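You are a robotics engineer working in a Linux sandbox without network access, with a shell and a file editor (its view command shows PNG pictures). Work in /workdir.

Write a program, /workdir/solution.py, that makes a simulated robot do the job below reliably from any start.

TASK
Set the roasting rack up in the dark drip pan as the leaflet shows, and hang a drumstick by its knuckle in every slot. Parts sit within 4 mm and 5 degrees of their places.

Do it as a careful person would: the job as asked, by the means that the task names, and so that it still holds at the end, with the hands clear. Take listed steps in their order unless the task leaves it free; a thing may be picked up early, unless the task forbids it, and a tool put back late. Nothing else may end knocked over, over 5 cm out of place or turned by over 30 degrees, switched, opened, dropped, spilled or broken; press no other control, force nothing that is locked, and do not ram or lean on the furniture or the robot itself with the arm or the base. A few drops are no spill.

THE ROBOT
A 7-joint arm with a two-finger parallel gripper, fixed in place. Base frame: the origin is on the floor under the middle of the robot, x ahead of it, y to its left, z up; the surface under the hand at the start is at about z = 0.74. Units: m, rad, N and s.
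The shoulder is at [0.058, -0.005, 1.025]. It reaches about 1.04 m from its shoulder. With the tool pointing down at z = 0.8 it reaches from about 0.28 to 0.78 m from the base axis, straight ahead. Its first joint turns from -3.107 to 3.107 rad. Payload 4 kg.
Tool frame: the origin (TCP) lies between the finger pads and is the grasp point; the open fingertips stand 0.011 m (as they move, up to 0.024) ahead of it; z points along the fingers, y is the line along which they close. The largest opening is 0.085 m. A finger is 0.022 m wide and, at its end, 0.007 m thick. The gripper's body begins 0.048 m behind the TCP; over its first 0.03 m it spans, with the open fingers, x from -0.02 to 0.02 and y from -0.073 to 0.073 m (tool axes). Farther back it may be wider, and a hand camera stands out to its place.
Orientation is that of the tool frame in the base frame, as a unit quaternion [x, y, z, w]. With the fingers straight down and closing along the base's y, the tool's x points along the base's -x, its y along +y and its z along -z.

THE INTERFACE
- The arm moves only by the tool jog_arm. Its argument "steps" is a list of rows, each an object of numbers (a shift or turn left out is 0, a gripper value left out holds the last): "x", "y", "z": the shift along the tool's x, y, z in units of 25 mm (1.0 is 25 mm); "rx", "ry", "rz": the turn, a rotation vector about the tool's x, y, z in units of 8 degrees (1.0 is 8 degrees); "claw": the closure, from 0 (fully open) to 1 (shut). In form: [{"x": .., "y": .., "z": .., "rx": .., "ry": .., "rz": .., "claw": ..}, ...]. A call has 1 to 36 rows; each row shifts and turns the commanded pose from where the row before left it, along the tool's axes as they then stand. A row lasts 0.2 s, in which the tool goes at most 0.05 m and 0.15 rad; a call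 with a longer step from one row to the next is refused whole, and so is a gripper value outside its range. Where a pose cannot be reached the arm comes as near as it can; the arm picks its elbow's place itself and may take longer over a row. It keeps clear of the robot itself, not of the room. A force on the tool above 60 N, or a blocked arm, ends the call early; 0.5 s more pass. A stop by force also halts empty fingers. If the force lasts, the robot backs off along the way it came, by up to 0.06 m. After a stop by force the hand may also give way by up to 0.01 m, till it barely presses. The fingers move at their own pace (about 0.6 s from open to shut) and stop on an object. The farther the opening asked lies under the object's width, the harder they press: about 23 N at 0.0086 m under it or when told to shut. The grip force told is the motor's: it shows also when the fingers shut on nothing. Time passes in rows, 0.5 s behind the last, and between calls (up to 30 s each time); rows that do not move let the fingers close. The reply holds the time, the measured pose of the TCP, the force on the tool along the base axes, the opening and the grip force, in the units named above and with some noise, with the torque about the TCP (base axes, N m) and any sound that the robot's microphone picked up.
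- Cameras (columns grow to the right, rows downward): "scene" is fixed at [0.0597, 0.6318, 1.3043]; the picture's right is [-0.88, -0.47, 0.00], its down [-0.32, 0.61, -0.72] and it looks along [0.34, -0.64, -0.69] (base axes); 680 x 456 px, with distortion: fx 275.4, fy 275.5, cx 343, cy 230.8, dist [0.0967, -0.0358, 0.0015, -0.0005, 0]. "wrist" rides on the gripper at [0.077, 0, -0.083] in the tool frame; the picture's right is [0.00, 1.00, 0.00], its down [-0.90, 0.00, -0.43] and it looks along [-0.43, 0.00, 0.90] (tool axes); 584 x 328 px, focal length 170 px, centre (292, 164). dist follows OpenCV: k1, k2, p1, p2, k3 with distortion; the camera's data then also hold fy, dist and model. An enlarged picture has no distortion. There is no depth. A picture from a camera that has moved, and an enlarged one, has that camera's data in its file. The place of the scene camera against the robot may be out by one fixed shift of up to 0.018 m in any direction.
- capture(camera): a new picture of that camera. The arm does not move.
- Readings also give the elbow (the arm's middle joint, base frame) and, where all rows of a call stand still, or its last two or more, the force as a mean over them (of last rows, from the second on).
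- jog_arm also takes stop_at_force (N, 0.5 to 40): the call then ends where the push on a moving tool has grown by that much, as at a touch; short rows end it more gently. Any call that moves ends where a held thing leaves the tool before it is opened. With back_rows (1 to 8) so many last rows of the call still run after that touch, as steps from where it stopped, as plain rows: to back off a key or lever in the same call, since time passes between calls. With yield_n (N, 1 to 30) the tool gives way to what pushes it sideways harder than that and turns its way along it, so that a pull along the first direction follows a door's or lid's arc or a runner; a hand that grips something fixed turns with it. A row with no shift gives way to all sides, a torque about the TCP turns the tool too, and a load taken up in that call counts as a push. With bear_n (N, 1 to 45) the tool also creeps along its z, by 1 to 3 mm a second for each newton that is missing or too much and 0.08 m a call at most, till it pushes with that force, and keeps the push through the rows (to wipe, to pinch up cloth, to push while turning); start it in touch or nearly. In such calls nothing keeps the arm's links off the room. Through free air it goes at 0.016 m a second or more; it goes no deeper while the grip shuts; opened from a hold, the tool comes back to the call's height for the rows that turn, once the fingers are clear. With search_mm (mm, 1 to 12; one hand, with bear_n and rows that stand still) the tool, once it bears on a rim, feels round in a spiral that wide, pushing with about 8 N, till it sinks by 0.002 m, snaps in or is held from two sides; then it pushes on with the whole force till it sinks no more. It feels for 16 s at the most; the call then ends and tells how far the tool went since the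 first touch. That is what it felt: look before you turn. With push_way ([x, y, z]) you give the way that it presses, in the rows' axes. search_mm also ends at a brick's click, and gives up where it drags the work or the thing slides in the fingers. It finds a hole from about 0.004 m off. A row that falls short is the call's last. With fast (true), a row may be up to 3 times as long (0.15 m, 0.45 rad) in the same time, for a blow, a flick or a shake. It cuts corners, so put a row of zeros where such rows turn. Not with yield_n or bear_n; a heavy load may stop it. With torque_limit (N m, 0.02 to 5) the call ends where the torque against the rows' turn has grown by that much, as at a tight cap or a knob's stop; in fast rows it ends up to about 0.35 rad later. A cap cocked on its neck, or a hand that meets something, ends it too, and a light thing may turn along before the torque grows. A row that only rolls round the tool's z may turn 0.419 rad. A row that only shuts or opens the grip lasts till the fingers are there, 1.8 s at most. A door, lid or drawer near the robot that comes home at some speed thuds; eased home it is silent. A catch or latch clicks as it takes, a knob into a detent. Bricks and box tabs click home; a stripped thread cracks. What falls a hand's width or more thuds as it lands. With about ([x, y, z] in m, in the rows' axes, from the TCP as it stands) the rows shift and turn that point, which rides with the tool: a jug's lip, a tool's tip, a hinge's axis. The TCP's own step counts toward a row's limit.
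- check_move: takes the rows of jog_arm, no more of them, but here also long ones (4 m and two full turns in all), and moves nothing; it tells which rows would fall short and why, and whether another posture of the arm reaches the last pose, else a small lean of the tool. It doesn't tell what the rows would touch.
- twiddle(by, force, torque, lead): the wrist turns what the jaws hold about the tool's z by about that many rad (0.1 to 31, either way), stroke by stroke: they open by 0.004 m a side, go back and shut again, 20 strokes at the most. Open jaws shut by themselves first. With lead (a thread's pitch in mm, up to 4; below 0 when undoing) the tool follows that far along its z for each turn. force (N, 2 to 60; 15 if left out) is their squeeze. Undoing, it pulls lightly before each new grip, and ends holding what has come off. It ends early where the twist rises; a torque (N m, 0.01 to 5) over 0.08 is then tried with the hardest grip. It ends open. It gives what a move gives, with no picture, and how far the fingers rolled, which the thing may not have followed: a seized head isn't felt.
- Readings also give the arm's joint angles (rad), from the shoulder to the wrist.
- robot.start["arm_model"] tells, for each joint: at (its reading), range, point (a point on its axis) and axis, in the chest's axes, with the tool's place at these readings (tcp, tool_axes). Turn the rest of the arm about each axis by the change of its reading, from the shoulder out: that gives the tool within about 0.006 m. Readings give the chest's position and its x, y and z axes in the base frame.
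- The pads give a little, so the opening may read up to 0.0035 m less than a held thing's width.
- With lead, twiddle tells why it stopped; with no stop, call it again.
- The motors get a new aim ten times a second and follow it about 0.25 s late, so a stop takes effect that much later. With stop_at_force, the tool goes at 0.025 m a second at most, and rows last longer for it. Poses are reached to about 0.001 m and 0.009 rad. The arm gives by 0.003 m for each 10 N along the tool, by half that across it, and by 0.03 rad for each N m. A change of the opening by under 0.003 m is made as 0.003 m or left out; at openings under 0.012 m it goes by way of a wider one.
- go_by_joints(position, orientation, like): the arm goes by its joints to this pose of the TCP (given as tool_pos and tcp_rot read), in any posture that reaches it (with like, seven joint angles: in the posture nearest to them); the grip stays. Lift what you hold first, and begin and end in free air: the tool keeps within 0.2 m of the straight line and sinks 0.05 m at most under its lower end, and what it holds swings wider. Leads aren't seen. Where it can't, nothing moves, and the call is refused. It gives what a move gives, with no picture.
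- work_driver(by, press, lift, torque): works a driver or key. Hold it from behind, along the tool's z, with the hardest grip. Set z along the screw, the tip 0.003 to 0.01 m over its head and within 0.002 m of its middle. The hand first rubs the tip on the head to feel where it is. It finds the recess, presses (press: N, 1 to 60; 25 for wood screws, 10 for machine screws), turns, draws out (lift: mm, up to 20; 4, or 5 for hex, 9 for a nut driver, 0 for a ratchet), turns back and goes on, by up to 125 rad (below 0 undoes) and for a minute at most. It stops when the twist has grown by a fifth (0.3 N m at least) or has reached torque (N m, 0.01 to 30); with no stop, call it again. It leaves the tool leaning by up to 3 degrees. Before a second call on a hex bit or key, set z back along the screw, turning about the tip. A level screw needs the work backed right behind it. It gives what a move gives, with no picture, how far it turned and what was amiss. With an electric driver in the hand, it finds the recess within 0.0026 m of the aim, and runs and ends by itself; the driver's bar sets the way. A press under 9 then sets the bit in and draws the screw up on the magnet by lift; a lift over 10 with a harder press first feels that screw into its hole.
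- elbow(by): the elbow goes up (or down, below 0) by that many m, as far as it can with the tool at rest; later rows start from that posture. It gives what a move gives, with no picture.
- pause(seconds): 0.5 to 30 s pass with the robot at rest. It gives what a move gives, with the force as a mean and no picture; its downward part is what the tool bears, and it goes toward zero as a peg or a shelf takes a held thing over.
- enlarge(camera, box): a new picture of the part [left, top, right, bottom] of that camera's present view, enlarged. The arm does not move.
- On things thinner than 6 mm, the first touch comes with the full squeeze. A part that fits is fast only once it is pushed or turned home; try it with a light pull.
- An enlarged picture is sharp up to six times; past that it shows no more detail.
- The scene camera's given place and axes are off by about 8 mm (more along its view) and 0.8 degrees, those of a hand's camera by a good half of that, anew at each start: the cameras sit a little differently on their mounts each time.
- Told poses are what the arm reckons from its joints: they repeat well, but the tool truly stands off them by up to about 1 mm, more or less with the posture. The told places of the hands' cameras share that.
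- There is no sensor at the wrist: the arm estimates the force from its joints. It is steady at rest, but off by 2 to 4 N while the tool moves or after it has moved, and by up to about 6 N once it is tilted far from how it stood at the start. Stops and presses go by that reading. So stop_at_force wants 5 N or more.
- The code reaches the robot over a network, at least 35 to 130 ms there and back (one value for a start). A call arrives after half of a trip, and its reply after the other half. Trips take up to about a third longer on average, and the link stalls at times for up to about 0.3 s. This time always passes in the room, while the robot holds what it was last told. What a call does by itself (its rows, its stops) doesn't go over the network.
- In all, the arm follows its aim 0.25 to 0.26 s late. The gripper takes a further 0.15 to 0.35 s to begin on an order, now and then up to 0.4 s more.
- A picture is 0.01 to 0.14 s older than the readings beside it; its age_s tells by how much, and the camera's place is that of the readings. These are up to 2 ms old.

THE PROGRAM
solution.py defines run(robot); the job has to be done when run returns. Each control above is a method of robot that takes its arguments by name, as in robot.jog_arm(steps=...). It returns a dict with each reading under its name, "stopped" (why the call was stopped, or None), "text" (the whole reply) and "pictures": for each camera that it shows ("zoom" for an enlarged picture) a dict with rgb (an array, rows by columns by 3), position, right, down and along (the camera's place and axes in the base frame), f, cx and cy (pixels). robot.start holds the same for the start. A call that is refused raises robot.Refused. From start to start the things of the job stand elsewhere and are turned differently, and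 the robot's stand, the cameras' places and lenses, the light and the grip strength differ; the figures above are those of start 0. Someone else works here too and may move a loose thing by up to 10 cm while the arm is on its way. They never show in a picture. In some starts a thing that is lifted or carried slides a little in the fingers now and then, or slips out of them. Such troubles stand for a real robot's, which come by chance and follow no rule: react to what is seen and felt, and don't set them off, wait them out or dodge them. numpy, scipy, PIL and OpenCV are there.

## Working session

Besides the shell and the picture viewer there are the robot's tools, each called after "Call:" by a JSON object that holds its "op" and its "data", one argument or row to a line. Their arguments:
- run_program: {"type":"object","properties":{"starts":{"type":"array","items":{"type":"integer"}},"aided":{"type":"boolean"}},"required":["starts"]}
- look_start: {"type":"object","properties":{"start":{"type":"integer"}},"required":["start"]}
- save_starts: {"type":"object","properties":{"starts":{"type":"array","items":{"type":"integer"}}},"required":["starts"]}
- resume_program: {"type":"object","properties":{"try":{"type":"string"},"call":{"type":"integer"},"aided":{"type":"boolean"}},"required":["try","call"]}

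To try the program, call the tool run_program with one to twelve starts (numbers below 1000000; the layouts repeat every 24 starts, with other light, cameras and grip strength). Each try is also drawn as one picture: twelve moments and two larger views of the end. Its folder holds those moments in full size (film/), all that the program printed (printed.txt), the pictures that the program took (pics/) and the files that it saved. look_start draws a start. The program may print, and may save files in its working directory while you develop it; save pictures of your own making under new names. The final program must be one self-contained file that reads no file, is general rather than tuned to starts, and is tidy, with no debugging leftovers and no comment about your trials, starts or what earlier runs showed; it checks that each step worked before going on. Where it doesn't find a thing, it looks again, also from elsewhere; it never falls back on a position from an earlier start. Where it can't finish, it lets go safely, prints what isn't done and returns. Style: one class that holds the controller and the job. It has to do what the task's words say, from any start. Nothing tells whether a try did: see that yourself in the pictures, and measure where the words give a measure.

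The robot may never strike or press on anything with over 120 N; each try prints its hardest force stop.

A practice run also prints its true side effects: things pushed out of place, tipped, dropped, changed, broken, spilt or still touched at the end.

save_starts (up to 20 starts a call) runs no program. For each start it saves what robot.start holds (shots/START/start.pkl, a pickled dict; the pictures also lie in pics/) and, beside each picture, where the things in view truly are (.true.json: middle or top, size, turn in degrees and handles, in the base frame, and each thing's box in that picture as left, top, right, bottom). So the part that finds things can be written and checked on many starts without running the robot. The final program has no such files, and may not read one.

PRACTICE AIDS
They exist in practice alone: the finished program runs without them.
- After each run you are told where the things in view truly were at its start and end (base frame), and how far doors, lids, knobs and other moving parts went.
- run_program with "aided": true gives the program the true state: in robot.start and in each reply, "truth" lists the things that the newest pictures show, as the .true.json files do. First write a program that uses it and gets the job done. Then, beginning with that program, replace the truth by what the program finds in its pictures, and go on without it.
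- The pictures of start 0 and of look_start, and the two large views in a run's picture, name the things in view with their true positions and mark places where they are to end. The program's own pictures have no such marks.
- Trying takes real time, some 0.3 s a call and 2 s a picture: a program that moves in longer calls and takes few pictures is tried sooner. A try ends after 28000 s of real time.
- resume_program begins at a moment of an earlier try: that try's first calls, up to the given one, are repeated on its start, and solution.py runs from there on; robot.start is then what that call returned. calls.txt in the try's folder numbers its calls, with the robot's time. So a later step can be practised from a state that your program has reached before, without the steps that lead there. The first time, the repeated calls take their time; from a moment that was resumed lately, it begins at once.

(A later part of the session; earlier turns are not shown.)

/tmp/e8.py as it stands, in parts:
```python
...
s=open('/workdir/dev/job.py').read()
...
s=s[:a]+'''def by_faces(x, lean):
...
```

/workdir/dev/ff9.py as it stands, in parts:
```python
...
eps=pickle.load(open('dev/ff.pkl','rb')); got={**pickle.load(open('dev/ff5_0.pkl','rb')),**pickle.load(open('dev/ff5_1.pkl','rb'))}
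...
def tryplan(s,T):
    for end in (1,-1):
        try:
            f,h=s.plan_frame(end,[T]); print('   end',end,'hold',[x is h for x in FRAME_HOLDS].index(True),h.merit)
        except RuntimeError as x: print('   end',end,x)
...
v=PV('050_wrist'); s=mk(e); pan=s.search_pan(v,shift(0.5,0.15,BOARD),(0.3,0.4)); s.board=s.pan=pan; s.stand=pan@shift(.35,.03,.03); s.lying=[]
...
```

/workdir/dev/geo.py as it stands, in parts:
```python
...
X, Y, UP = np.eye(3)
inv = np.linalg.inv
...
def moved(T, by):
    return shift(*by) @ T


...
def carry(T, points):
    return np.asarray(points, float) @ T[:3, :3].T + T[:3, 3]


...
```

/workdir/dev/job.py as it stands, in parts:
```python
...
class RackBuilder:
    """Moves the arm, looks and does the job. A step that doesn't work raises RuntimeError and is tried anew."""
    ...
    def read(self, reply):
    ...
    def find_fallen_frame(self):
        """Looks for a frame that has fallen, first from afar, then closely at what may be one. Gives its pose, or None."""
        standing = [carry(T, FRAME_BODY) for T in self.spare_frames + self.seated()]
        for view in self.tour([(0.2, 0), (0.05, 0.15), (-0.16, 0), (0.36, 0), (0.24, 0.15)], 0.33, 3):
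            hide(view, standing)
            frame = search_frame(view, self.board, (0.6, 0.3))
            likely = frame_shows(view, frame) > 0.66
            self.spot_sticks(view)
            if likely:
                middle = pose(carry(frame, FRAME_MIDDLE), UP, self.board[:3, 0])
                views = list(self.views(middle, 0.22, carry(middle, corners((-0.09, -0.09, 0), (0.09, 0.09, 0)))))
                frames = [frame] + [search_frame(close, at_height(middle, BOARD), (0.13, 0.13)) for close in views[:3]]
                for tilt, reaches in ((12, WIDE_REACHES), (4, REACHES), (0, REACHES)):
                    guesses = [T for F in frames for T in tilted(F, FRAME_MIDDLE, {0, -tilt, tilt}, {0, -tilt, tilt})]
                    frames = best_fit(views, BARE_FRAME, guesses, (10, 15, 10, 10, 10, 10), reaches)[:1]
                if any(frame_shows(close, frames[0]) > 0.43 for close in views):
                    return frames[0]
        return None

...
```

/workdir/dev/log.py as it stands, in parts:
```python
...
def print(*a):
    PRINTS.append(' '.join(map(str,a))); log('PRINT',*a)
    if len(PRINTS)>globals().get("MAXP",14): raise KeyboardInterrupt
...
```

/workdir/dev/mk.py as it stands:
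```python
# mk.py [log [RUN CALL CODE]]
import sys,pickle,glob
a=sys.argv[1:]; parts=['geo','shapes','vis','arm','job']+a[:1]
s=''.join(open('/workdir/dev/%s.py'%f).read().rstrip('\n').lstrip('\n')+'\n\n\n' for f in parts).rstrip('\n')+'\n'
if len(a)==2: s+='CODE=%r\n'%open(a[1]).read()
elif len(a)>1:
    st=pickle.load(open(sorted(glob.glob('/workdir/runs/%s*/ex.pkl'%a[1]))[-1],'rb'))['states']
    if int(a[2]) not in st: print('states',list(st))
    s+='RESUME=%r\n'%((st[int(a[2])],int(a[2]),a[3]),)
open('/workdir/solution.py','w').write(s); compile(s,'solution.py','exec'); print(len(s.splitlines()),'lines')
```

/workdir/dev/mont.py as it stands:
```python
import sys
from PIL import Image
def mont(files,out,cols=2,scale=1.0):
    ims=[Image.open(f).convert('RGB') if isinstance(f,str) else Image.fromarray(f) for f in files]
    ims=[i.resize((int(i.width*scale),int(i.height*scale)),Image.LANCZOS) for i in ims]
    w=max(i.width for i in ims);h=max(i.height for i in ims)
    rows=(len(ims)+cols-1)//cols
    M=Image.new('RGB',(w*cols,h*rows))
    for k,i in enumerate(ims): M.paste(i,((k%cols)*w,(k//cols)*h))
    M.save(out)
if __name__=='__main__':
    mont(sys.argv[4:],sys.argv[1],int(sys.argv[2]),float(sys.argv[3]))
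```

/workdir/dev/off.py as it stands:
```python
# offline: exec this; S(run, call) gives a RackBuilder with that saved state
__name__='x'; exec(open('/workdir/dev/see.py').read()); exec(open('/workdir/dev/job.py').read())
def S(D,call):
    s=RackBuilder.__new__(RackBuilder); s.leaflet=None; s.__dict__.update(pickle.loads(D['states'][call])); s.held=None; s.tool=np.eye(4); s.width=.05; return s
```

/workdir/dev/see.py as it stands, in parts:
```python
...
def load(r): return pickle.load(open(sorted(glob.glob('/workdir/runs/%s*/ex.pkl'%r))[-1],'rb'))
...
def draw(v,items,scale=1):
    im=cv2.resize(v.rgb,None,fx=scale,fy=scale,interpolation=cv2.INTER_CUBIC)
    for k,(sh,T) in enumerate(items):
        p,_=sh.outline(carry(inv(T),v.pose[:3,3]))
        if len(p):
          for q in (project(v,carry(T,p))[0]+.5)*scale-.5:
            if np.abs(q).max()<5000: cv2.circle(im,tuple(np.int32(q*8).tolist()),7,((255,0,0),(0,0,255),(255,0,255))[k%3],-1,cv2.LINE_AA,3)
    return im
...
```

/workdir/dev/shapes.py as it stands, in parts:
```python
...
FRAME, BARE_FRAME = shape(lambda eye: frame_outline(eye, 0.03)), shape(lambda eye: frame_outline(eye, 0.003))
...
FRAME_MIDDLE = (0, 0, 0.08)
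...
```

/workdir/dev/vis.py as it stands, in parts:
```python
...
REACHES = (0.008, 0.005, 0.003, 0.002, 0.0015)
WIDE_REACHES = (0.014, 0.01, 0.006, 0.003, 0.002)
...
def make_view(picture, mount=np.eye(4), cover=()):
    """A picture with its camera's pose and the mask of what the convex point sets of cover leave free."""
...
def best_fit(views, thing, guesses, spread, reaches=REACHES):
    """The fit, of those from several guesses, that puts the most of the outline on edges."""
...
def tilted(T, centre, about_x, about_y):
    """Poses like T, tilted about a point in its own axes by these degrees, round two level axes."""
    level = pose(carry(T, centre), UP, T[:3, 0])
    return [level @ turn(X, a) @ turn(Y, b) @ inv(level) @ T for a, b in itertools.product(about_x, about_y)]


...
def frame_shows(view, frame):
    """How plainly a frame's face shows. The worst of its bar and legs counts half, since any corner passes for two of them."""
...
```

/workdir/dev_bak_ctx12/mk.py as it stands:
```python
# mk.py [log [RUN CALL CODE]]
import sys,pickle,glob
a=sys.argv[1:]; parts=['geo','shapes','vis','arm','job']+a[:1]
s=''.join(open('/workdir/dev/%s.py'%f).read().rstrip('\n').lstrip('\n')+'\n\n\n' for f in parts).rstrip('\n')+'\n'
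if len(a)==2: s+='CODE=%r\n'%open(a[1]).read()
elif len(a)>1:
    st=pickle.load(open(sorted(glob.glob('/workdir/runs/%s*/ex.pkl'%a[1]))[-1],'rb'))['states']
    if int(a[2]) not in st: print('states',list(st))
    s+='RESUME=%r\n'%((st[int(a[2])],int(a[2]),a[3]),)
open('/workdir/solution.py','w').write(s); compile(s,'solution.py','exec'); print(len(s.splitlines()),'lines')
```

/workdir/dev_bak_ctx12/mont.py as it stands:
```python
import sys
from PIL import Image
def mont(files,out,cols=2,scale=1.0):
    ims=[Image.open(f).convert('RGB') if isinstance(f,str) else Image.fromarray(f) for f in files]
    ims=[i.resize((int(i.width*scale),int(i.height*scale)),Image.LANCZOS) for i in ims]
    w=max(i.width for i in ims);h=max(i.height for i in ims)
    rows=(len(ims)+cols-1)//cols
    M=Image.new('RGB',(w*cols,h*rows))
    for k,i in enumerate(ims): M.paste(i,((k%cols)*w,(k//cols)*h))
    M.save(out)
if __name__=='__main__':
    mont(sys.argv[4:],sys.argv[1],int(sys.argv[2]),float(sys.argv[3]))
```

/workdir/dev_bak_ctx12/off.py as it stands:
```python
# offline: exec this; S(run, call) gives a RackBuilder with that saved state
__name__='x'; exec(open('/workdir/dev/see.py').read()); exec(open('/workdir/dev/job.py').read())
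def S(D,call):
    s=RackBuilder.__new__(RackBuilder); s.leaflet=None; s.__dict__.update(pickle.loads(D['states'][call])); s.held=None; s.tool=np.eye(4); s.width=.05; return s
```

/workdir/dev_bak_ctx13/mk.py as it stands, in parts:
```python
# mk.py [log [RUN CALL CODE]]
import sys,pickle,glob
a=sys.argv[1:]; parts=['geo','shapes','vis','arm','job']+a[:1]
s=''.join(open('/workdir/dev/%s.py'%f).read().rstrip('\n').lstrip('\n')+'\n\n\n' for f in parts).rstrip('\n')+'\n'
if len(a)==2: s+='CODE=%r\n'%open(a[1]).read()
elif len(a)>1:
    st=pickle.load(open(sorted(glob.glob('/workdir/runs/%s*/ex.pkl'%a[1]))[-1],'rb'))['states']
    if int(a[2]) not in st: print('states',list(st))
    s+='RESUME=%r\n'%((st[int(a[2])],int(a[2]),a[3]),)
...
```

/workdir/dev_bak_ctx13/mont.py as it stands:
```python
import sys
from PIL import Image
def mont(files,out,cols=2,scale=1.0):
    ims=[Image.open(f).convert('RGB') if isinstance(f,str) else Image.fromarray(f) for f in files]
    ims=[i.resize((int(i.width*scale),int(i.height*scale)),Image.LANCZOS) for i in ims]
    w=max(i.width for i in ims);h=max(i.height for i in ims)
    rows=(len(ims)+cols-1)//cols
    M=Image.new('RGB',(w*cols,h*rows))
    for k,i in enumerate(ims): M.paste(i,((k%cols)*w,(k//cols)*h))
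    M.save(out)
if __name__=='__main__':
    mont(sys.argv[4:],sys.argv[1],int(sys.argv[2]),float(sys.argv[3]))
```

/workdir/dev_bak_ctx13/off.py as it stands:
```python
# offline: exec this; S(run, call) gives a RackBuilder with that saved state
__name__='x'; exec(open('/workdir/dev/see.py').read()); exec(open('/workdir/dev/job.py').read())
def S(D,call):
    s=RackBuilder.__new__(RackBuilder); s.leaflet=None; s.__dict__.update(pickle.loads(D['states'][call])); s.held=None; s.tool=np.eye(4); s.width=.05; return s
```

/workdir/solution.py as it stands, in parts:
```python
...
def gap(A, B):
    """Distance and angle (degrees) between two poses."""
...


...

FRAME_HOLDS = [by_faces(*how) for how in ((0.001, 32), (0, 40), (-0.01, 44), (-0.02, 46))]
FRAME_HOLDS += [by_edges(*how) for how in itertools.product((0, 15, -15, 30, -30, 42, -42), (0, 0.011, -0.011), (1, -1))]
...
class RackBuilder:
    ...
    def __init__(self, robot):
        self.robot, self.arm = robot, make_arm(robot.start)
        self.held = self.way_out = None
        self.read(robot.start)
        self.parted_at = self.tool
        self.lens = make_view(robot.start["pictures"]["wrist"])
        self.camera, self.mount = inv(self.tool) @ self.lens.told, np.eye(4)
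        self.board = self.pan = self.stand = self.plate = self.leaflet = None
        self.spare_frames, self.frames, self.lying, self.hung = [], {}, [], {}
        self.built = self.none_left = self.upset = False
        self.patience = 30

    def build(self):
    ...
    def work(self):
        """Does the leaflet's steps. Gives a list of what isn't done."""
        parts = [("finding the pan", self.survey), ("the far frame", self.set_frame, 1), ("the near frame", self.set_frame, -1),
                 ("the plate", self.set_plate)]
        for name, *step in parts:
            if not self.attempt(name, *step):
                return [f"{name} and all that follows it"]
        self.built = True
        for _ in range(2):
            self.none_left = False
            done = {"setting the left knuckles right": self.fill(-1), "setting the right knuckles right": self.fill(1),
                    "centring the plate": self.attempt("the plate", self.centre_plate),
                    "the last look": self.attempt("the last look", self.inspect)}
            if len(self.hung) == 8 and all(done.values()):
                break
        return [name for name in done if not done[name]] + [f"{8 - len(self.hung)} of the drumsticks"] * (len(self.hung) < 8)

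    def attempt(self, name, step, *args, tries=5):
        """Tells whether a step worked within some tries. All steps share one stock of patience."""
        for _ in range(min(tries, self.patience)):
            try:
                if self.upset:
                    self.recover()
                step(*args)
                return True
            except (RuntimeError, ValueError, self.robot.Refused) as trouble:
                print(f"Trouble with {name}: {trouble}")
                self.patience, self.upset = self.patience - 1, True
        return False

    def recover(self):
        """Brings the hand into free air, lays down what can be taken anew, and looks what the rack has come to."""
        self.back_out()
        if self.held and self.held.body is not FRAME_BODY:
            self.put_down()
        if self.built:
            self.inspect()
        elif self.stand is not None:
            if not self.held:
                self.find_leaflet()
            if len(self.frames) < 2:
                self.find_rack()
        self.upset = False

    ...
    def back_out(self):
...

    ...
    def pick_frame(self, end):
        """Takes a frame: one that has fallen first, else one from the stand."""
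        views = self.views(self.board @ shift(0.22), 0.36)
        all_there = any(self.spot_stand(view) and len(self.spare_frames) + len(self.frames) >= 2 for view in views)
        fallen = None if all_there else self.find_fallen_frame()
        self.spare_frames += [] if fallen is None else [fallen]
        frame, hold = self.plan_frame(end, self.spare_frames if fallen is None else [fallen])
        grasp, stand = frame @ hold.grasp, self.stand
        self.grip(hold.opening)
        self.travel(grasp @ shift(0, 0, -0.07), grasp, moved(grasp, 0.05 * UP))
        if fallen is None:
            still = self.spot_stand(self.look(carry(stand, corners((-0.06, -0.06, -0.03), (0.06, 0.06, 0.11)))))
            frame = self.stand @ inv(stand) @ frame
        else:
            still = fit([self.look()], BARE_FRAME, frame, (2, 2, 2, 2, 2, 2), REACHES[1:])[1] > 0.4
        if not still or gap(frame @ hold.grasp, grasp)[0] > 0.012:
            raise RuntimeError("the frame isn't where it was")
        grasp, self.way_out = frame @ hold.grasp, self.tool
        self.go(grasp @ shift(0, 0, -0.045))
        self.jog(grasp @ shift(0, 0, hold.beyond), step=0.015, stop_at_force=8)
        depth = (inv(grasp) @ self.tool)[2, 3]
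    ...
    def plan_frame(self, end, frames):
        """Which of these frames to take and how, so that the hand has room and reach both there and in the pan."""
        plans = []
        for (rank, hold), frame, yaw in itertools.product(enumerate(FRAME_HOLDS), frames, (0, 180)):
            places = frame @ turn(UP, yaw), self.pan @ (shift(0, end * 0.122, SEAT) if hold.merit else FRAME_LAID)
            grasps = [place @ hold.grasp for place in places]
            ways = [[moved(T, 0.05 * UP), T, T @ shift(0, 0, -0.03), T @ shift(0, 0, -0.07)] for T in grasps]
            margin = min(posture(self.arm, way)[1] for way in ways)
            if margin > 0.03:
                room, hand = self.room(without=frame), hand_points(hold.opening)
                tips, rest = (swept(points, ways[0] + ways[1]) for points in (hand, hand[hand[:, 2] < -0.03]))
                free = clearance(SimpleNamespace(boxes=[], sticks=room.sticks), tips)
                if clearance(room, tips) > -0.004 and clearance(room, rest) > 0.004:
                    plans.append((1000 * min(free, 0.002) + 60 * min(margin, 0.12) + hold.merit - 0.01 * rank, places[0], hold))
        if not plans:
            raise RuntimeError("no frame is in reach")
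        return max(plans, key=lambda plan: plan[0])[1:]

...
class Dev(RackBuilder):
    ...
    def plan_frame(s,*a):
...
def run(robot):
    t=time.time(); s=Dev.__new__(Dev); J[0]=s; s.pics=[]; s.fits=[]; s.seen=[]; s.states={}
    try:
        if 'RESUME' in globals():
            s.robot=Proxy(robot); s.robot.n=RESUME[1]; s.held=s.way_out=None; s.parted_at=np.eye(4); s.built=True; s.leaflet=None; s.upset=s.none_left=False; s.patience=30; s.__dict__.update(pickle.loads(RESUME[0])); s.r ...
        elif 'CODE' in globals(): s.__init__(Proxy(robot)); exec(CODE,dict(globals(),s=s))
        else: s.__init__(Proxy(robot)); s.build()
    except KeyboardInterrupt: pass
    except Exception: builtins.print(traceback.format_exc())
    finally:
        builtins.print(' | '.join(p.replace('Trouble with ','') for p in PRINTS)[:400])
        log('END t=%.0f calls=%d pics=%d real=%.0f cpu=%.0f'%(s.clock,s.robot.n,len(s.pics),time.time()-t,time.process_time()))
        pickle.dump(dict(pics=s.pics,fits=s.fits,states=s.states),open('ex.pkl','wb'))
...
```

```bash
cd /workdir; cat runs/051_start16/printed.txt | head; cat > dev/ff10.py <<'E'
exec(open('/workdir/dev/ff9.py').read().split("e=eps[40]")[0])
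def PV(n):
    j=json.load(open('runs/051_start16/pics/%s.json'%n)); j['rgb']=cv2.imread('runs/051_start16/pics/%s.png'%n)[...,::-1].copy(); v=make_view(j); v.rgb=j['rgb']; return v
st,keep=pickle.load(open('dev/ff16.pkl','rb')); s=RackBuilder.__new__(RackBuilder); s.__dict__.update(st)
views=[PV(n) for n in ('058_zoom','060_zoom','063_zoom','065_zoom')]; frames=[keep]
for tilt, reaches in ((12, WIDE_REACHES), (4, REACHES), (0, REACHES)):
    guesses = [T for F in frames for T in tilted(F, FRAME_MIDDLE, {0, -tilt, tilt}, {0, -tilt, tilt})]
    frames = best_fit(views, BARE_FRAME, guesses, (10, 15, 10, 10, 10, 10), reaches)[:1]
T=frames[0]; print([round(float(frame_shows(v,T)),2) for v in views],np.rint(1000*carry(inv(s.board),carry(T,[(0,0,0),(0,0,.11)]))),carry(T,(0,0,.0665)))
mont([draw(v,[(BARE_FRAME,T)]) for v in views],'/workdir/m1.png',2,1)
print('leaflet'); tryplan(s,T); L=s.leaflet; s.leaflet=None; print('none'); tryplan(s,T)
for dz in (-.004,.004):
  for dy in (-.005,.005):
    s.leaflet=L; print(dz,dy); tryplan(s,moved(T,dz*UP+dy*s.board[:3,1]))
E
python dev/ff10.py
```

```text
Trouble with the far frame: it slipped out of the fingers
Trouble with the far frame: no frame is in reach
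Trouble with the far frame: no frame is in reach
Trouble with the far frame: no frame is in reach
Trouble with the far frame: no frame is in reach
Not done: the far frame and all that follows it.
[0.61, 0.47, 0.29, 0.45] [[-34. 277.  62.]
 [-34. 182.   7.]] [0.65 0.49 0.78]
leaflet
   end 1 hold 10 4
   end -1 hold 36 4
none
   end 1 no frame is in reach
   end -1 no frame is in reach
-0.004 -0.005
   end 1 hold 46 0
   end -1 hold 46 0
-0.004 0.005
   end 1 hold 4 4
   end -1 hold 12 4
0.004 -0.005
   end 1 hold 4 4
   end -1 hold 22 4
0.004 0.005
   end 1 hold 4 4
   end -1 hold 22 4
```

```bash
cd /workdir; python dev/mk.py && awk 'length>130' solution.py | head; python -m pyflakes solution.py 2>/dev/null | head; python dev/mk.py log dev/t_drop3.py
```

```text
1620 lines
1740 lines
```

Call:
{"op": "run_program", "data": {
  "starts": [171,172,173,174,175,176],
  "aided": true
}}

```text
start 171: the program ran to its end; ended at 1083 s after 372 calls; force stops 0; side effects: dr top was dropped, not set down; dr leg0 was dropped, not set down; picture: runs/053_start171/film.png
truly, at the start (base frame, m): dark drip pan middle [0.549, 0.345, 0.767], turned -46.0 degrees; steel leg frame middle [0.783, 0.085, 0.824], turned -46.0 degrees; steel leg frame middle [0.841, 0.14, 0.824], turned -46.0 degrees; slotted steel plate middle [0.223, 0.649, 0.764], turned -52.0 degrees; chicken drumstick middle [0.334, 0.408, 0.77], turned 47.0 degrees; chicken drumstick middle [0.391, 0.455, 0.77], turned 44.0 degrees; chicken drumstick middle [0.441, 0.505, 0.77], turned 40.0 degrees; chicken drumstick middle [0.501, 0.558, 0.77], turned 43.0 degrees; chicken drumstick middle [0.606, 0.128, 0.77], turned -141.0 degrees; chicken drumstick middle [0.651, 0.182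, 0.77], turned -135.0 degrees; chicken drumstick middle [0.712, 0.231, 0.77], turned -137.0 degrees; chicken drumstick middle [0.763, 0.281, 0.77], turned -132.0 degrees; green cutting board middle [0.549, 0.345, 0.746], turned -46.0 degrees; frame stand middle [0.813, 0.114, 0.767], turned -46.0 degrees
truly, at the end (base frame, m): dark drip pan middle [0.573, 0.372, 0.767], turned -45.0 degrees; steel leg frame middle [0.66, 0.457, 0.822], turned -45.0 degrees; steel leg frame middle [0.487, 0.286, 0.822], turned 135.0 degrees; slotted steel plate middle [0.574, 0.373, 0.891], turned -45.0 degrees; chicken drumstick middle [0.334, 0.408, 0.77], turned 47.0 degrees; chicken drumstick middle [0.39, 0.454, 0.77], turned 42.0 degrees; chicken drumstick middle [0.436, 0.517, 0.77], turned 39.0 degrees; chicken drumstick middle [0.508, 0.55, 0.77], turned 40.0 degrees; chicken drumstick middle [0.606, 0.128, 0.77], turned -141.0 degrees; chicken drumstick middle [0.651, 0.182, 0.77], turned -134.0 degrees; chicken drumstick middle [0.712, 0.231, 0.77], turned -136.0 degrees; chicken drumstick middle [0.763, 0.281, 0.77], turned -132.0 degrees; green cutting board middle [0.549, 0.345, 0.746], turned -46.0 degrees; frame stand middle [0.813, 0.114, 0.767], turned -46.0 degrees
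far: (drop) | far: it lay badly and has been laid down anew | far: the pan or a frame in it isn't in sight | far: it slipped out of the fingers | near: (drop) | plate: (drop) | OK

start 172: the program ran to its end; ended at 399 s after 179 calls; force stops 0; side effects: none; picture: runs/053_start172/film.png
truly, at the start (base frame, m): dark drip pan middle [0.561, 0.19, 0.767], turned -46.0 degrees; steel leg frame middle [0.797, -0.068, 0.824], turned -46.0 degrees; steel leg frame middle [0.854, -0.012, 0.824], turned -46.0 degrees; slotted steel plate middle [0.291, 0.526, 0.764], turned 21.0 degrees; chicken drumstick middle [0.346, 0.251, 0.77], turned 47.0 degrees; chicken drumstick middle [0.402, 0.299, 0.77], turned 45.0 degrees; chicken drumstick middle [0.452, 0.349, 0.77], turned 40.0 degrees; chicken drumstick middle [0.511, 0.402, 0.77], turned 43.0 degrees; chicken drumstick middle [0.62, -0.026, 0.77], turned -140.0 degrees; chicken drumstick middle [0.664, 0.028, 0.77], turned -134.0 degrees; chicken drumstick middle [0.725, 0.078, 0.77], turned -136.0 degrees; chicken drumstick middle [0.775, 0.128, 0.77], turned -132.0 degrees; green cutting board middle [0.561, 0.19, 0.746], turned -46.0 degrees
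truly, at the end (base frame, m): dark drip pan middle [0.561, 0.191, 0.767], turned -45.0 degrees; steel leg frame middle [0.474, 0.105, 0.822], turned 135.0 degrees; steel leg frame middle [0.647, 0.277, 0.822], turned 135.0 degrees; slotted steel plate middle [0.562, 0.192, 0.89], turned -46.0 degrees; chicken drumstick middle [0.346, 0.251, 0.77], turned 47.0 degrees; chicken drumstick middle [0.402, 0.299, 0.77], turned 45.0 degrees; chicken drumstick middle [0.452, 0.349, 0.77], turned 40.0 degrees; chicken drumstick middle [0.511, 0.402, 0.77], turned 44.0 degrees; chicken drumstick middle [0.624, -0.027, 0.77], turned -142.0 degrees; chicken drumstick middle [0.663, 0.027, 0.77], turned -132.0 degrees; chicken drumstick middle [0.725, 0.077, 0.77], turned -136.0 degrees; chicken drumstick middle [0.775, 0.128, 0.77], turned -132.0 degrees; green cutting board middle [0.561, 0.19, 0.746], turned -46.0 degrees; frame stand middle [0.826, -0.039, 0.767], turned -46.0 degrees; drumstick rack leaflet middle [0.707, 0.45, 0.873], turned -42.0 degrees
far: (drop) | near: (drop) | plate: (drop) | OK

start 173: the program ran to its end; ended at 701 s after 244 calls; force stops 0; side effects: none; picture: runs/053_start173/film.png
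truly, at the start (base frame, m): dark drip pan middle [0.523, 0.24, 0.767], turned -46.0 degrees; steel leg frame middle [0.759, -0.019, 0.824], turned -46.0 degrees; steel leg frame middle [0.816, 0.036, 0.824], turned -46.0 degrees; slotted steel plate middle [0.245, 0.497, 0.764], turned -28.0 degrees; chicken drumstick middle [0.309, 0.302, 0.77], turned 47.0 degrees; chicken drumstick middle [0.365, 0.349, 0.77], turned 44.0 degrees; chicken drumstick middle [0.415, 0.399, 0.77], turned 40.0 degrees; chicken drumstick middle [0.474, 0.452, 0.77], turned 43.0 degrees; chicken drumstick middle [0.582, 0.023, 0.77], turned -140.0 degrees; chicken drumstick middle [0.626, 0.077, 0.77], turned -134.0 degrees; chicken drumstick middle [0.687, 0.127, 0.77], turned -136.0 degrees; chicken drumstick middle [0.737, 0.177, 0.77], turned -132.0 degrees; green cutting board middle [0.523, 0.24, 0.746], turned -46.0 degrees
truly, at the end (base frame, m): dark drip pan middle [0.522, 0.245, 0.767], turned -44.0 degrees; steel leg frame middle [0.574, 0.272, 0.759], turned -51.0 degrees; steel leg frame middle [0.608, 0.334, 0.823], turned -44.0 degrees; slotted steel plate middle [0.245, 0.497, 0.764], turned -28.0 degrees; chicken drumstick middle [0.309, 0.302, 0.77], turned 47.0 degrees; chicken drumstick middle [0.365, 0.349, 0.77], turned 44.0 degrees; chicken drumstick middle [0.415, 0.399, 0.77], turned 40.0 degrees; chicken drumstick middle [0.479, 0.459, 0.77], turned 60.0 degrees; chicken drumstick middle [0.582, 0.023, 0.77], turned -140.0 degrees; chicken drumstick middle [0.626, 0.077, 0.77], turned -134.0 degrees; chicken drumstick middle [0.673, 0.117, 0.77], turned -143.0 degrees; chicken drumstick middle [0.74, 0.181, 0.77], turned -128.0 degrees; green cutting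 board middle [0.523, 0.24, 0.746], turned -46.0 degrees; drumstick rack leaflet middle [0.809, 0.434, 0.873], turned -41.0 degrees; frame stand middle [0.789, 0.01, 0.767], turned -46.0 degrees
far: (drop) | far: it slipped out of the fingers | near: (drop) | near: something is in the fingers' way | near: something is in the fingers' way | near: something is in the fingers' way | near: something is in the fingers' way | FAILED

start 174: the program ran to its end; ended at 1656 s after 340 calls; force stops 0; side effects: none; picture: runs/053_start174/film.png
truly, at the start (base frame, m): dark drip pan middle [0.423, 0.335, 0.767], turned -46.0 degrees; steel leg frame middle [0.659, 0.076, 0.824], turned -46.0 degrees; steel leg frame middle [0.717, 0.132, 0.824], turned -46.0 degrees; slotted steel plate middle [0.178, 0.584, 0.764], turned -46.0 degrees; chicken drumstick middle [0.208, 0.396, 0.77], turned 47.0 degrees; chicken drumstick middle [0.264, 0.443, 0.77], turned 45.0 degrees; chicken drumstick middle [0.314, 0.493, 0.77], turned 40.0 degrees; chicken drumstick middle [0.373, 0.547, 0.77], turned 44.0 degrees; chicken drumstick middle [0.482, 0.118, 0.77], turned -140.0 degrees; chicken drumstick middle [0.526, 0.172, 0.77], turned -134.0 degrees; chicken drumstick middle [0.588, 0.222, 0.77], turned -136.0 degrees; chicken drumstick middle [0.637, 0.273, 0.77], turned -132.0 degrees; frame stand middle [0.689, 0.106, 0.767], turned -46.0 degrees; green cutting board middle [0.423, 0.335, 0.746], turned -46.0 degrees
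truly, at the end (base frame, m): dark drip pan middle [0.423, 0.335, 0.767], turned -46.0 degrees; steel leg frame middle [0.511, 0.421, 0.823], turned -46.0 degrees; steel leg frame middle [0.558, 0.288, 0.821], turned 140.0 degrees; slotted steel plate middle [0.178, 0.584, 0.764], turned -46.0 degrees; chicken drumstick middle [0.208, 0.396, 0.77], turned 47.0 degrees; chicken drumstick middle [0.264, 0.443, 0.77], turned 45.0 degrees; chicken drumstick middle [0.314, 0.493, 0.77], turned 40.0 degrees; chicken drumstick middle [0.373, 0.547, 0.77], turned 44.0 degrees; chicken drumstick middle [0.482, 0.118, 0.77], turned -140.0 degrees; chicken drumstick middle [0.526, 0.172, 0.77], turned -134.0 degrees; chicken drumstick middle [0.588, 0.222, 0.77], turned -136.0 degrees; chicken drumstick middle [0.637, 0.273, 0.77], turned -132.0 degrees; green cutting board middle [0.423, 0.335, 0.746], turned -46.0 degrees; frame stand middle [0.689, 0.106, 0.767], turned -45.0 degrees; drumstick rack leaflet middle [0.644, 0.552, 0.873], turned -54.0 degrees
far: (drop) | near: no frame is in reach | near: no frame is in reach | near: no frame is in reach | near: no frame is in reach | near: no frame is in reach | FAILED

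start 175: the program ran to its end; ended at 779 s after 260 calls; force stops 0; side effects: none; picture: runs/053_start175/film.png
truly, at the start (base frame, m): dark drip pan middle [0.551, 0.304, 0.767], turned -46.0 degrees; steel leg frame middle [0.788, 0.046, 0.824], turned -46.0 degrees; steel leg frame middle [0.845, 0.102, 0.824], turned -46.0 degrees; slotted steel plate middle [0.219, 0.561, 0.764], turned -138.0 degrees; chicken drumstick middle [0.336, 0.365, 0.77], turned 48.0 degrees; chicken drumstick middle [0.392, 0.412, 0.77], turned 45.0 degrees; chicken drumstick middle [0.442, 0.463, 0.77], turned 40.0 degrees; chicken drumstick middle [0.501, 0.516, 0.77], turned 44.0 degrees; chicken drumstick middle [0.611, 0.088, 0.77], turned -140.0 degrees; chicken drumstick middle [0.655, 0.142, 0.77], turned -134.0 degrees; chicken drumstick middle [0.716, 0.192, 0.77], turned -136.0 degrees; chicken drumstick middle [0.766, 0.242, 0.77], turned -132.0 degrees; green cutting board middle [0.551, 0.304, 0.746], turned -46.0 degrees
truly, at the end (base frame, m): dark drip pan middle [0.552, 0.307, 0.767], turned -45.0 degrees; steel leg frame middle [0.638, 0.393, 0.822], turned -45.0 degrees; steel leg frame middle [0.541, 0.388, 0.769], turned -47.0 degrees; slotted steel plate middle [0.219, 0.561, 0.764], turned -138.0 degrees; chicken drumstick middle [0.336, 0.365, 0.77], turned 48.0 degrees; chicken drumstick middle [0.392, 0.412, 0.77], turned 45.0 degrees; chicken drumstick middle [0.442, 0.463, 0.77], turned 40.0 degrees; chicken drumstick middle [0.501, 0.516, 0.77], turned 44.0 degrees; chicken drumstick middle [0.611, 0.088, 0.77], turned -140.0 degrees; chicken drumstick middle [0.655, 0.142, 0.77], turned -134.0 degrees; chicken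 drumstick middle [0.715, 0.191, 0.77], turned -137.0 degrees; chicken drumstick middle [0.764, 0.25, 0.77], turned -128.0 degrees; green cutting board middle [0.551, 0.304, 0.746], turned -46.0 degrees; drumstick rack leaflet middle [0.761, 0.54, 0.873], turned -55.0 degrees; frame stand middle [0.818, 0.076, 0.767], turned -46.0 degrees
far: (drop) | far: it lay badly and has been laid down anew | near: (drop) | near: it slipped out of the fingers | near: it slipped out of the fingers | near: it slipped out of the fingers | near: it slipped out of the fingers | FAILED

start 176: the program ran to its end; ended at 864 s after 337 calls; force stops 0; side effects: none; picture: runs/053_start176/film.png
truly, at the start (base frame, m): dark drip pan middle [0.447, 0.31, 0.767], turned -46.0 degrees; steel leg frame middle [0.682, 0.05, 0.824], turned -46.0 degrees; steel leg frame middle [0.739, 0.106, 0.824], turned -46.0 degrees; slotted steel plate middle [0.205, 0.562, 0.764], turned -46.0 degrees; chicken drumstick middle [0.233, 0.373, 0.77], turned 47.0 degrees; chicken drumstick middle [0.289, 0.42, 0.77], turned 44.0 degrees; chicken drumstick middle [0.34, 0.47, 0.77], turned 39.0 degrees; chicken drumstick middle [0.4, 0.523, 0.77], turned 43.0 degrees; chicken drumstick middle [0.505, 0.093, 0.77], turned -141.0 degrees; chicken drumstick middle [0.55, 0.147, 0.77], turned -135.0 degrees; chicken drumstick middle [0.611, 0.196, 0.77], turned -137.0 degrees; chicken drumstick middle [0.661, 0.247, 0.77], turned -132.0 degrees; green cutting board middle [0.447, 0.31, 0.746], turned -46.0 degrees
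truly, at the end (base frame, m): dark drip pan middle [0.45, 0.312, 0.767], turned -46.0 degrees; steel leg frame middle [0.364, 0.228, 0.823], turned -46.0 degrees; steel leg frame middle [0.537, 0.398, 0.822], turned -46.0 degrees; slotted steel plate middle [0.45, 0.314, 0.891], turned -46.0 degrees; chicken drumstick middle [0.233, 0.373, 0.77], turned 47.0 degrees; chicken drumstick middle [0.289, 0.42, 0.77], turned 44.0 degrees; chicken drumstick middle [0.34, 0.47, 0.77], turned 39.0 degrees; chicken drumstick middle [0.4, 0.523, 0.77], turned 43.0 degrees; chicken drumstick middle [0.505, 0.094, 0.77], turned -141.0 degrees; chicken drumstick middle [0.54, 0.141, 0.77], turned -148.0 degrees; chicken drumstick middle [0.599, 0.185, 0.77], turned -121.0 degrees; chicken drumstick middle [0.659, 0.248, 0.77], turned -134.0 degrees; green cutting board middle [0.447, 0.31, 0.746], turned -46.0 degrees; frame stand middle [0.712, 0.079, 0.767], turned -46.0 degrees
far: (drop) | far: it lay badly and has been laid down anew | far: it slipped out of the fingers | near: (drop) | near: it lay badly and has been laid down anew | plate: it slipped out of the fingers | plate: (drop) | OK
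```

```bash
cd /workdir; for n in 173 175; do echo == $n; grep -E "DROP|PRINT|hold |took|STOP|END|pick_frame$" runs/053_start$n/log.txt | cut -c1-150 | tail -22; done; grep END runs/053*/log.txt; python - <<'E'
exec(open('/workdir/dev/off.py').read())
for r in ('173','174','175'):
    D=load('053_start'+r); print(r,[(k,p['who'][:6]) for k,p in enumerate(D['pics']) if p['who']=='pick_frame'], [(t['centre'],t['yaw'],t['tilt']) for t in D['pics'][-1]['truth'] if 'leg' in t['name']])
E
```

```text
== 173
PRINT Trouble with far: it slipped out of the fingers
    hold 5 [ -7. 203.  15.]
    took w 23.9 F 37.7
    STOP 280.2 stopped in row 14: the force on the tool changed by as much as was asked; the commanded pose now lies on the row's line, as far along a
    hold 0 [350. -13.   5.]
    took w 6.8 F 37.3
DROP frame 1 [ 34.2  13.5 168.5]
PRINT Trouble with near: (drop)
    hold 34 [ 11. -12.   2.]
    STOP 412.4 stopped in row 3: the force on the tool changed by as much as was asked; the commanded pose now lies on the row's line, as far along as
PRINT Trouble with near: something is in the fingers' way
    hold 24 [ 11. -11.  -6.]
    STOP 507.7 stopped in row 4: the force on the tool changed by as much as was asked; the commanded pose now lies on the row's line, as far along as
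PRINT Trouble with near: something is in the fingers' way
    hold 34 [ 12. -12.   8.]
    STOP 602.4 stopped in row 3: the force on the tool changed by as much as was asked; the commanded pose now lies on the row's line, as far along as
PRINT Trouble with near: something is in the fingers' way
    hold 34 [ 12. -12.   4.]
    STOP 700.0 stopped in row 3: the force on the tool changed by as much as was asked; the commanded pose now lies on the row's line, as far along as
PRINT Trouble with near: something is in the fingers' way
PRINT FAILED
END t=701 calls=244 pics=84 real=1181 cpu=223
== 175
    hold 47 [-89.  -0.   8.]
    STOP 457.6 stopped in row 4: the force on the tool changed by as much as was asked; the commanded pose now lies on the row's line, as far along as
    took w 6.7 F 21.7
    STOP 460.5 stopped in row 6: the held thing left the tool; the commanded pose is now the measured one 
PRINT Trouble with near: it slipped out of the fingers
    hold 47 [-80.  -4.   9.]
    STOP 564.7 stopped in row 4: the force on the tool changed by as much as was asked; the commanded pose now lies on the row's line, as far along as
    took w 6.7 F 21.7
    STOP 567.5 stopped in row 6: the held thing left the tool; the commanded pose is now the measured one 
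PRINT Trouble with near: it slipped out of the fingers
    hold 47 [-78. -12.   9.]
    STOP 669.6 stopped in row 4: the force on the tool changed by as much as was asked; the commanded pose now lies on the row's line, as far along as
    took w 6.7 F 21.5
    STOP 672.5 stopped in row 6: the held thing left the tool; the commanded pose is now the measured one 
PRINT Trouble with near: it slipped out of the fingers
    hold 47 [-78. -12.   8.]
    STOP 776.4 stopped in row 4: the force on the tool changed by as much as was asked; the commanded pose now lies on the row's line, as far along as
    took w 6.7 F 21.8
    STOP 779.0 stopped in row 5: the held thing left the tool; the commanded pose is now the measured one 
PRINT Trouble with near: it slipped out of the fingers
PRINT FAILED
END t=779 calls=260 pics=88 real=1354 cpu=229
runs/053_start171/log.txt:END t=1083 calls=372 pics=119 real=1999 cpu=389
runs/053_start172/log.txt:END t=399 calls=179 pics=52 real=700 cpu=86
runs/053_start173/log.txt:END t=701 calls=244 pics=84 real=1181 cpu=223
runs/053_start174/log.txt:    fit 37 FRAME_END measure_frame 0.90 [ 0.9 -0.5  1.1  0.  -0.7 -0.5] 
runs/053_start174/log.txt:END t=1656 calls=340 pics=153 real=3061 cpu=1037
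runs/053_start175/log.txt:END t=779 calls=260 pics=88 real=1354 cpu=229
runs/053_start176/log.txt:END t=864 calls=337 pics=94 real=1547 cpu=210
173 [(10, 'pick_f'), (23, 'pick_f'), (34, 'pick_f'), (39, 'pick_f'), (50, 'pick_f'), (61, 'pick_f'), (72, 'pick_f'), (83, 'pick_f')] [([0.574, 0.27, 0.759], -51.0, 90), ([0.609, 0.332, 0.823], -44.0, 2)]
174 [(10, 'pick_f'), (35, 'pick_f')] [([0.511, 0.421, 0.823], -46.0, 1), ([0.558, 0.288, 0.821], 140.0, 174)]
175 [(10, 'pick_f'), (24, 'pick_f'), (35, 'pick_f'), (42, 'pick_f'), (54, 'pick_f'), (65, 'pick_f'), (76, 'pick_f'), (87, 'pick_f')] [([0.638, 0.393, 0.822], -45.0, 0), ([0.54, 0.394, 0.77], -50.0, 89)]
```

```bash
cd /workdir; python dev/see.py 053_start173 3 0.72 80 81 83 053_start175:84 85 87 053_start174:140 141 142; grep -E "BARE_FRAME" runs/053_start173/log.txt | tail -3; grep -E "BARE_FRAME" runs/053_start175/log.txt | tail -3
```

```text
    fit 82 BARE_FRAME find_fallen_frame 0.57 [  1.4 -65.6  62.3 -86.2   0.9   1.6] 
    fit 82 BARE_FRAME find_fallen_frame 0.55 [  1.6 -65.7  63.3 -86.7   1.2   2. ] 
    fit 83 BARE_FRAME pick_frame 0.56 [  1.8 -65.9  64.2 -86.7   1.9   1.2] 
    fit 86 BARE_FRAME find_fallen_frame 0.63 [ -2.5 -64.5  55.3 -81.9  10.7   9.5] 
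    fit 86 BARE_FRAME find_fallen_frame 0.61 [ -2.2 -64.8  56.9 -82.8  10.6   9.6] 
    fit 87 BARE_FRAME pick_frame 0.69 [ -1.3 -66.5  57.3 -82.9  10.7   9.9] 
```

View /workdir/m1.png

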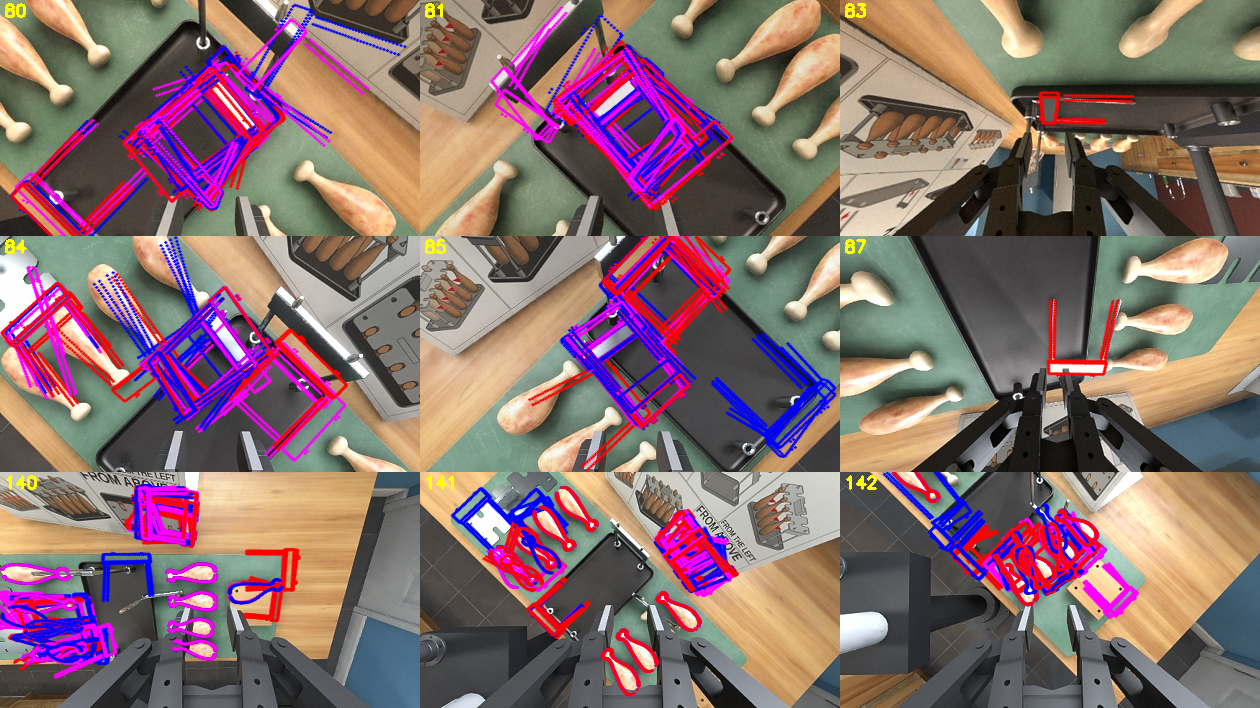

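```bash
cd /workdir; python - <<'E'
import sys; sys.path.insert(0,'/workdir/dev'); from ed import *
sub('job','''        for _ in range(min(tries, self.patience)):
            try:''','''        while tries and self.patience > 0:
            try:''')
sub('job','''                self.patience, self.upset = self.patience - 1, True''','''                tries, self.patience, self.upset = tries - 1, self.patience - 1, True''')
sub('job','''            if not self.attempt(name, *step):''','''            if not self.attempt(name, *step, tries=9):''')
sub('job','''        self.patience = 30
''','''        self.patience, self.tried_grasps = 30, []
''')
sub('job','''        self.spare_frames += [] if fallen is None else [fallen]
        frame, hold = self.plan_frame(end, self.spare_frames if fallen is None else [fallen])
        grasp, stand = frame @ hold.grasp, self.stand
''','''        self.spare_frames += [] if fallen is None else [fallen]
        if not self.spare_frames:
            self.patience -= 10
            raise RuntimeError("no frame is in sight")
        frame, hold = self.plan_frame(end, self.spare_frames if fallen is None else [fallen])
        grasp, stand = frame @ hold.grasp, self.stand
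        self.tried_grasps += [] if fallen is None else [grasp]
''')
sub('job','''        self.back_out()
        if not hold.merit:
''','''        self.back_out()
        self.tried_grasps = []
        if not hold.merit:
''')
sub('job','''                    plans.append((1000 * min(free, 0.002) + 60 * min(margin, 0.12) + hold.merit - 0.01 * rank, places[0], hold))
''','''                    failed = sum(likeness(grasps[0], tried) for tried in self.tried_grasps)
                    worth = 1000 * min(free, 0.002) + 60 * min(margin, 0.12) + hold.merit - 0.01 * rank - 10 * failed
                    plans.append((worth, places[0], hold))
''')
sub('job','''        """Which of these frames to take and how, so that the hand has room and reach both there and in the pan."""''',
'''        """Which of these frames to take and how: with room and reach both there and in the pan, and not as has just failed."""''')
sub('job','''FRAME_HOLDS = [by_faces''','''def likeness(A, B):
    """How alike two grasps are to the fingers, from 0 to 1."""
    return np.exp(-(gap(A, B)[0] / 0.025) ** 2) * (A[:3, 1] @ B[:3, 1]) ** 2 * (A[:3, 2] @ B[:3, 2]) ** 8


FRAME_HOLDS = [by_faces''')
sub('job',"(0.24, 0.15)], 0.33, 3):","(0.24, 0.15)], 0.33, 2):")
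sub('log',"s.patience=30;","s.patience=30; s.tried_grasps=[];")
E
cat > dev/ff11.py <<'E'
exec(open('/workdir/dev/off.py').read())
for r,k in (('053_start173',82),('053_start175',86)):
    D=load(r); s=S(D,max(D['states'])); s.tried_grasps=[]; T=[T for j,n,T,sc in D['fits'] if j==k and n=='BARE_FRAME'][-1]; s.spare_frames=[T]
    for _ in range(7):
        f,h=s.plan_frame(-1,[T]); G=f@h.grasp; s.tried_grasps.append(G); print([x is h for x in FRAME_HOLDS].index(True),h.merit,np.rint(1000*carry(inv(s.pan),G[:3,3])),np.round(G[:3,2]@s.pan[:3,:3],2))
    print()
E
python dev/ff11.py; python dev/mk.py; awk 'length>130' solution.py; grep -n "^class\|print(\|open(" solution.py
```

```text
34 4 [44. 93. 32.] [-0.69  0.12 -0.72]
53 0 [-11.  65.  30.] [-0.45  0.1  -0.89]
55 0 [53. 58. 28.] [ 0.39  0.01 -0.92]
93 0 [-33.  47.  30.] [ 0.39  0.01 -0.92]
106 0 [61. 45. 28.] [-0.06 -0.28 -0.96]
60 0 [-22.  58.  31.] [ 0.01  0.4  -0.92]
34 4 [44. 93. 32.] [-0.69  0.12 -0.72]

47 0 [-24.  55.  30.] [-0.21  0.14 -0.97]
48 0 [-105.   62.   49.] [-0.21  0.14 -0.97]
124 0 [-101.   22.   40.] [-0.6   0.16 -0.78]
126 0 [-38.  17.  25.] [ 0.22  0.09 -0.97]
92 0 [-117.   43.   47.] [ 0.22  0.09 -0.97]
51 0 [-15.  54.  26.] [-0.6   0.16 -0.78]
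53 0 [-96.  61.  45.] [-0.6   0.16 -0.78]

1632 lines
696:class RackBuilder:
714:        print(f"Not done: {', '.join(left)}." if left else "Done: the rack stands and eight drumsticks hang in it.")
742:                print(f"Trouble with {name}: {trouble}")
```

```bash
cd /workdir; cp solution.py final_v2.py; python -c "import solution; print('ok')"; rm -rf __pycache__
```

```text
ok
```

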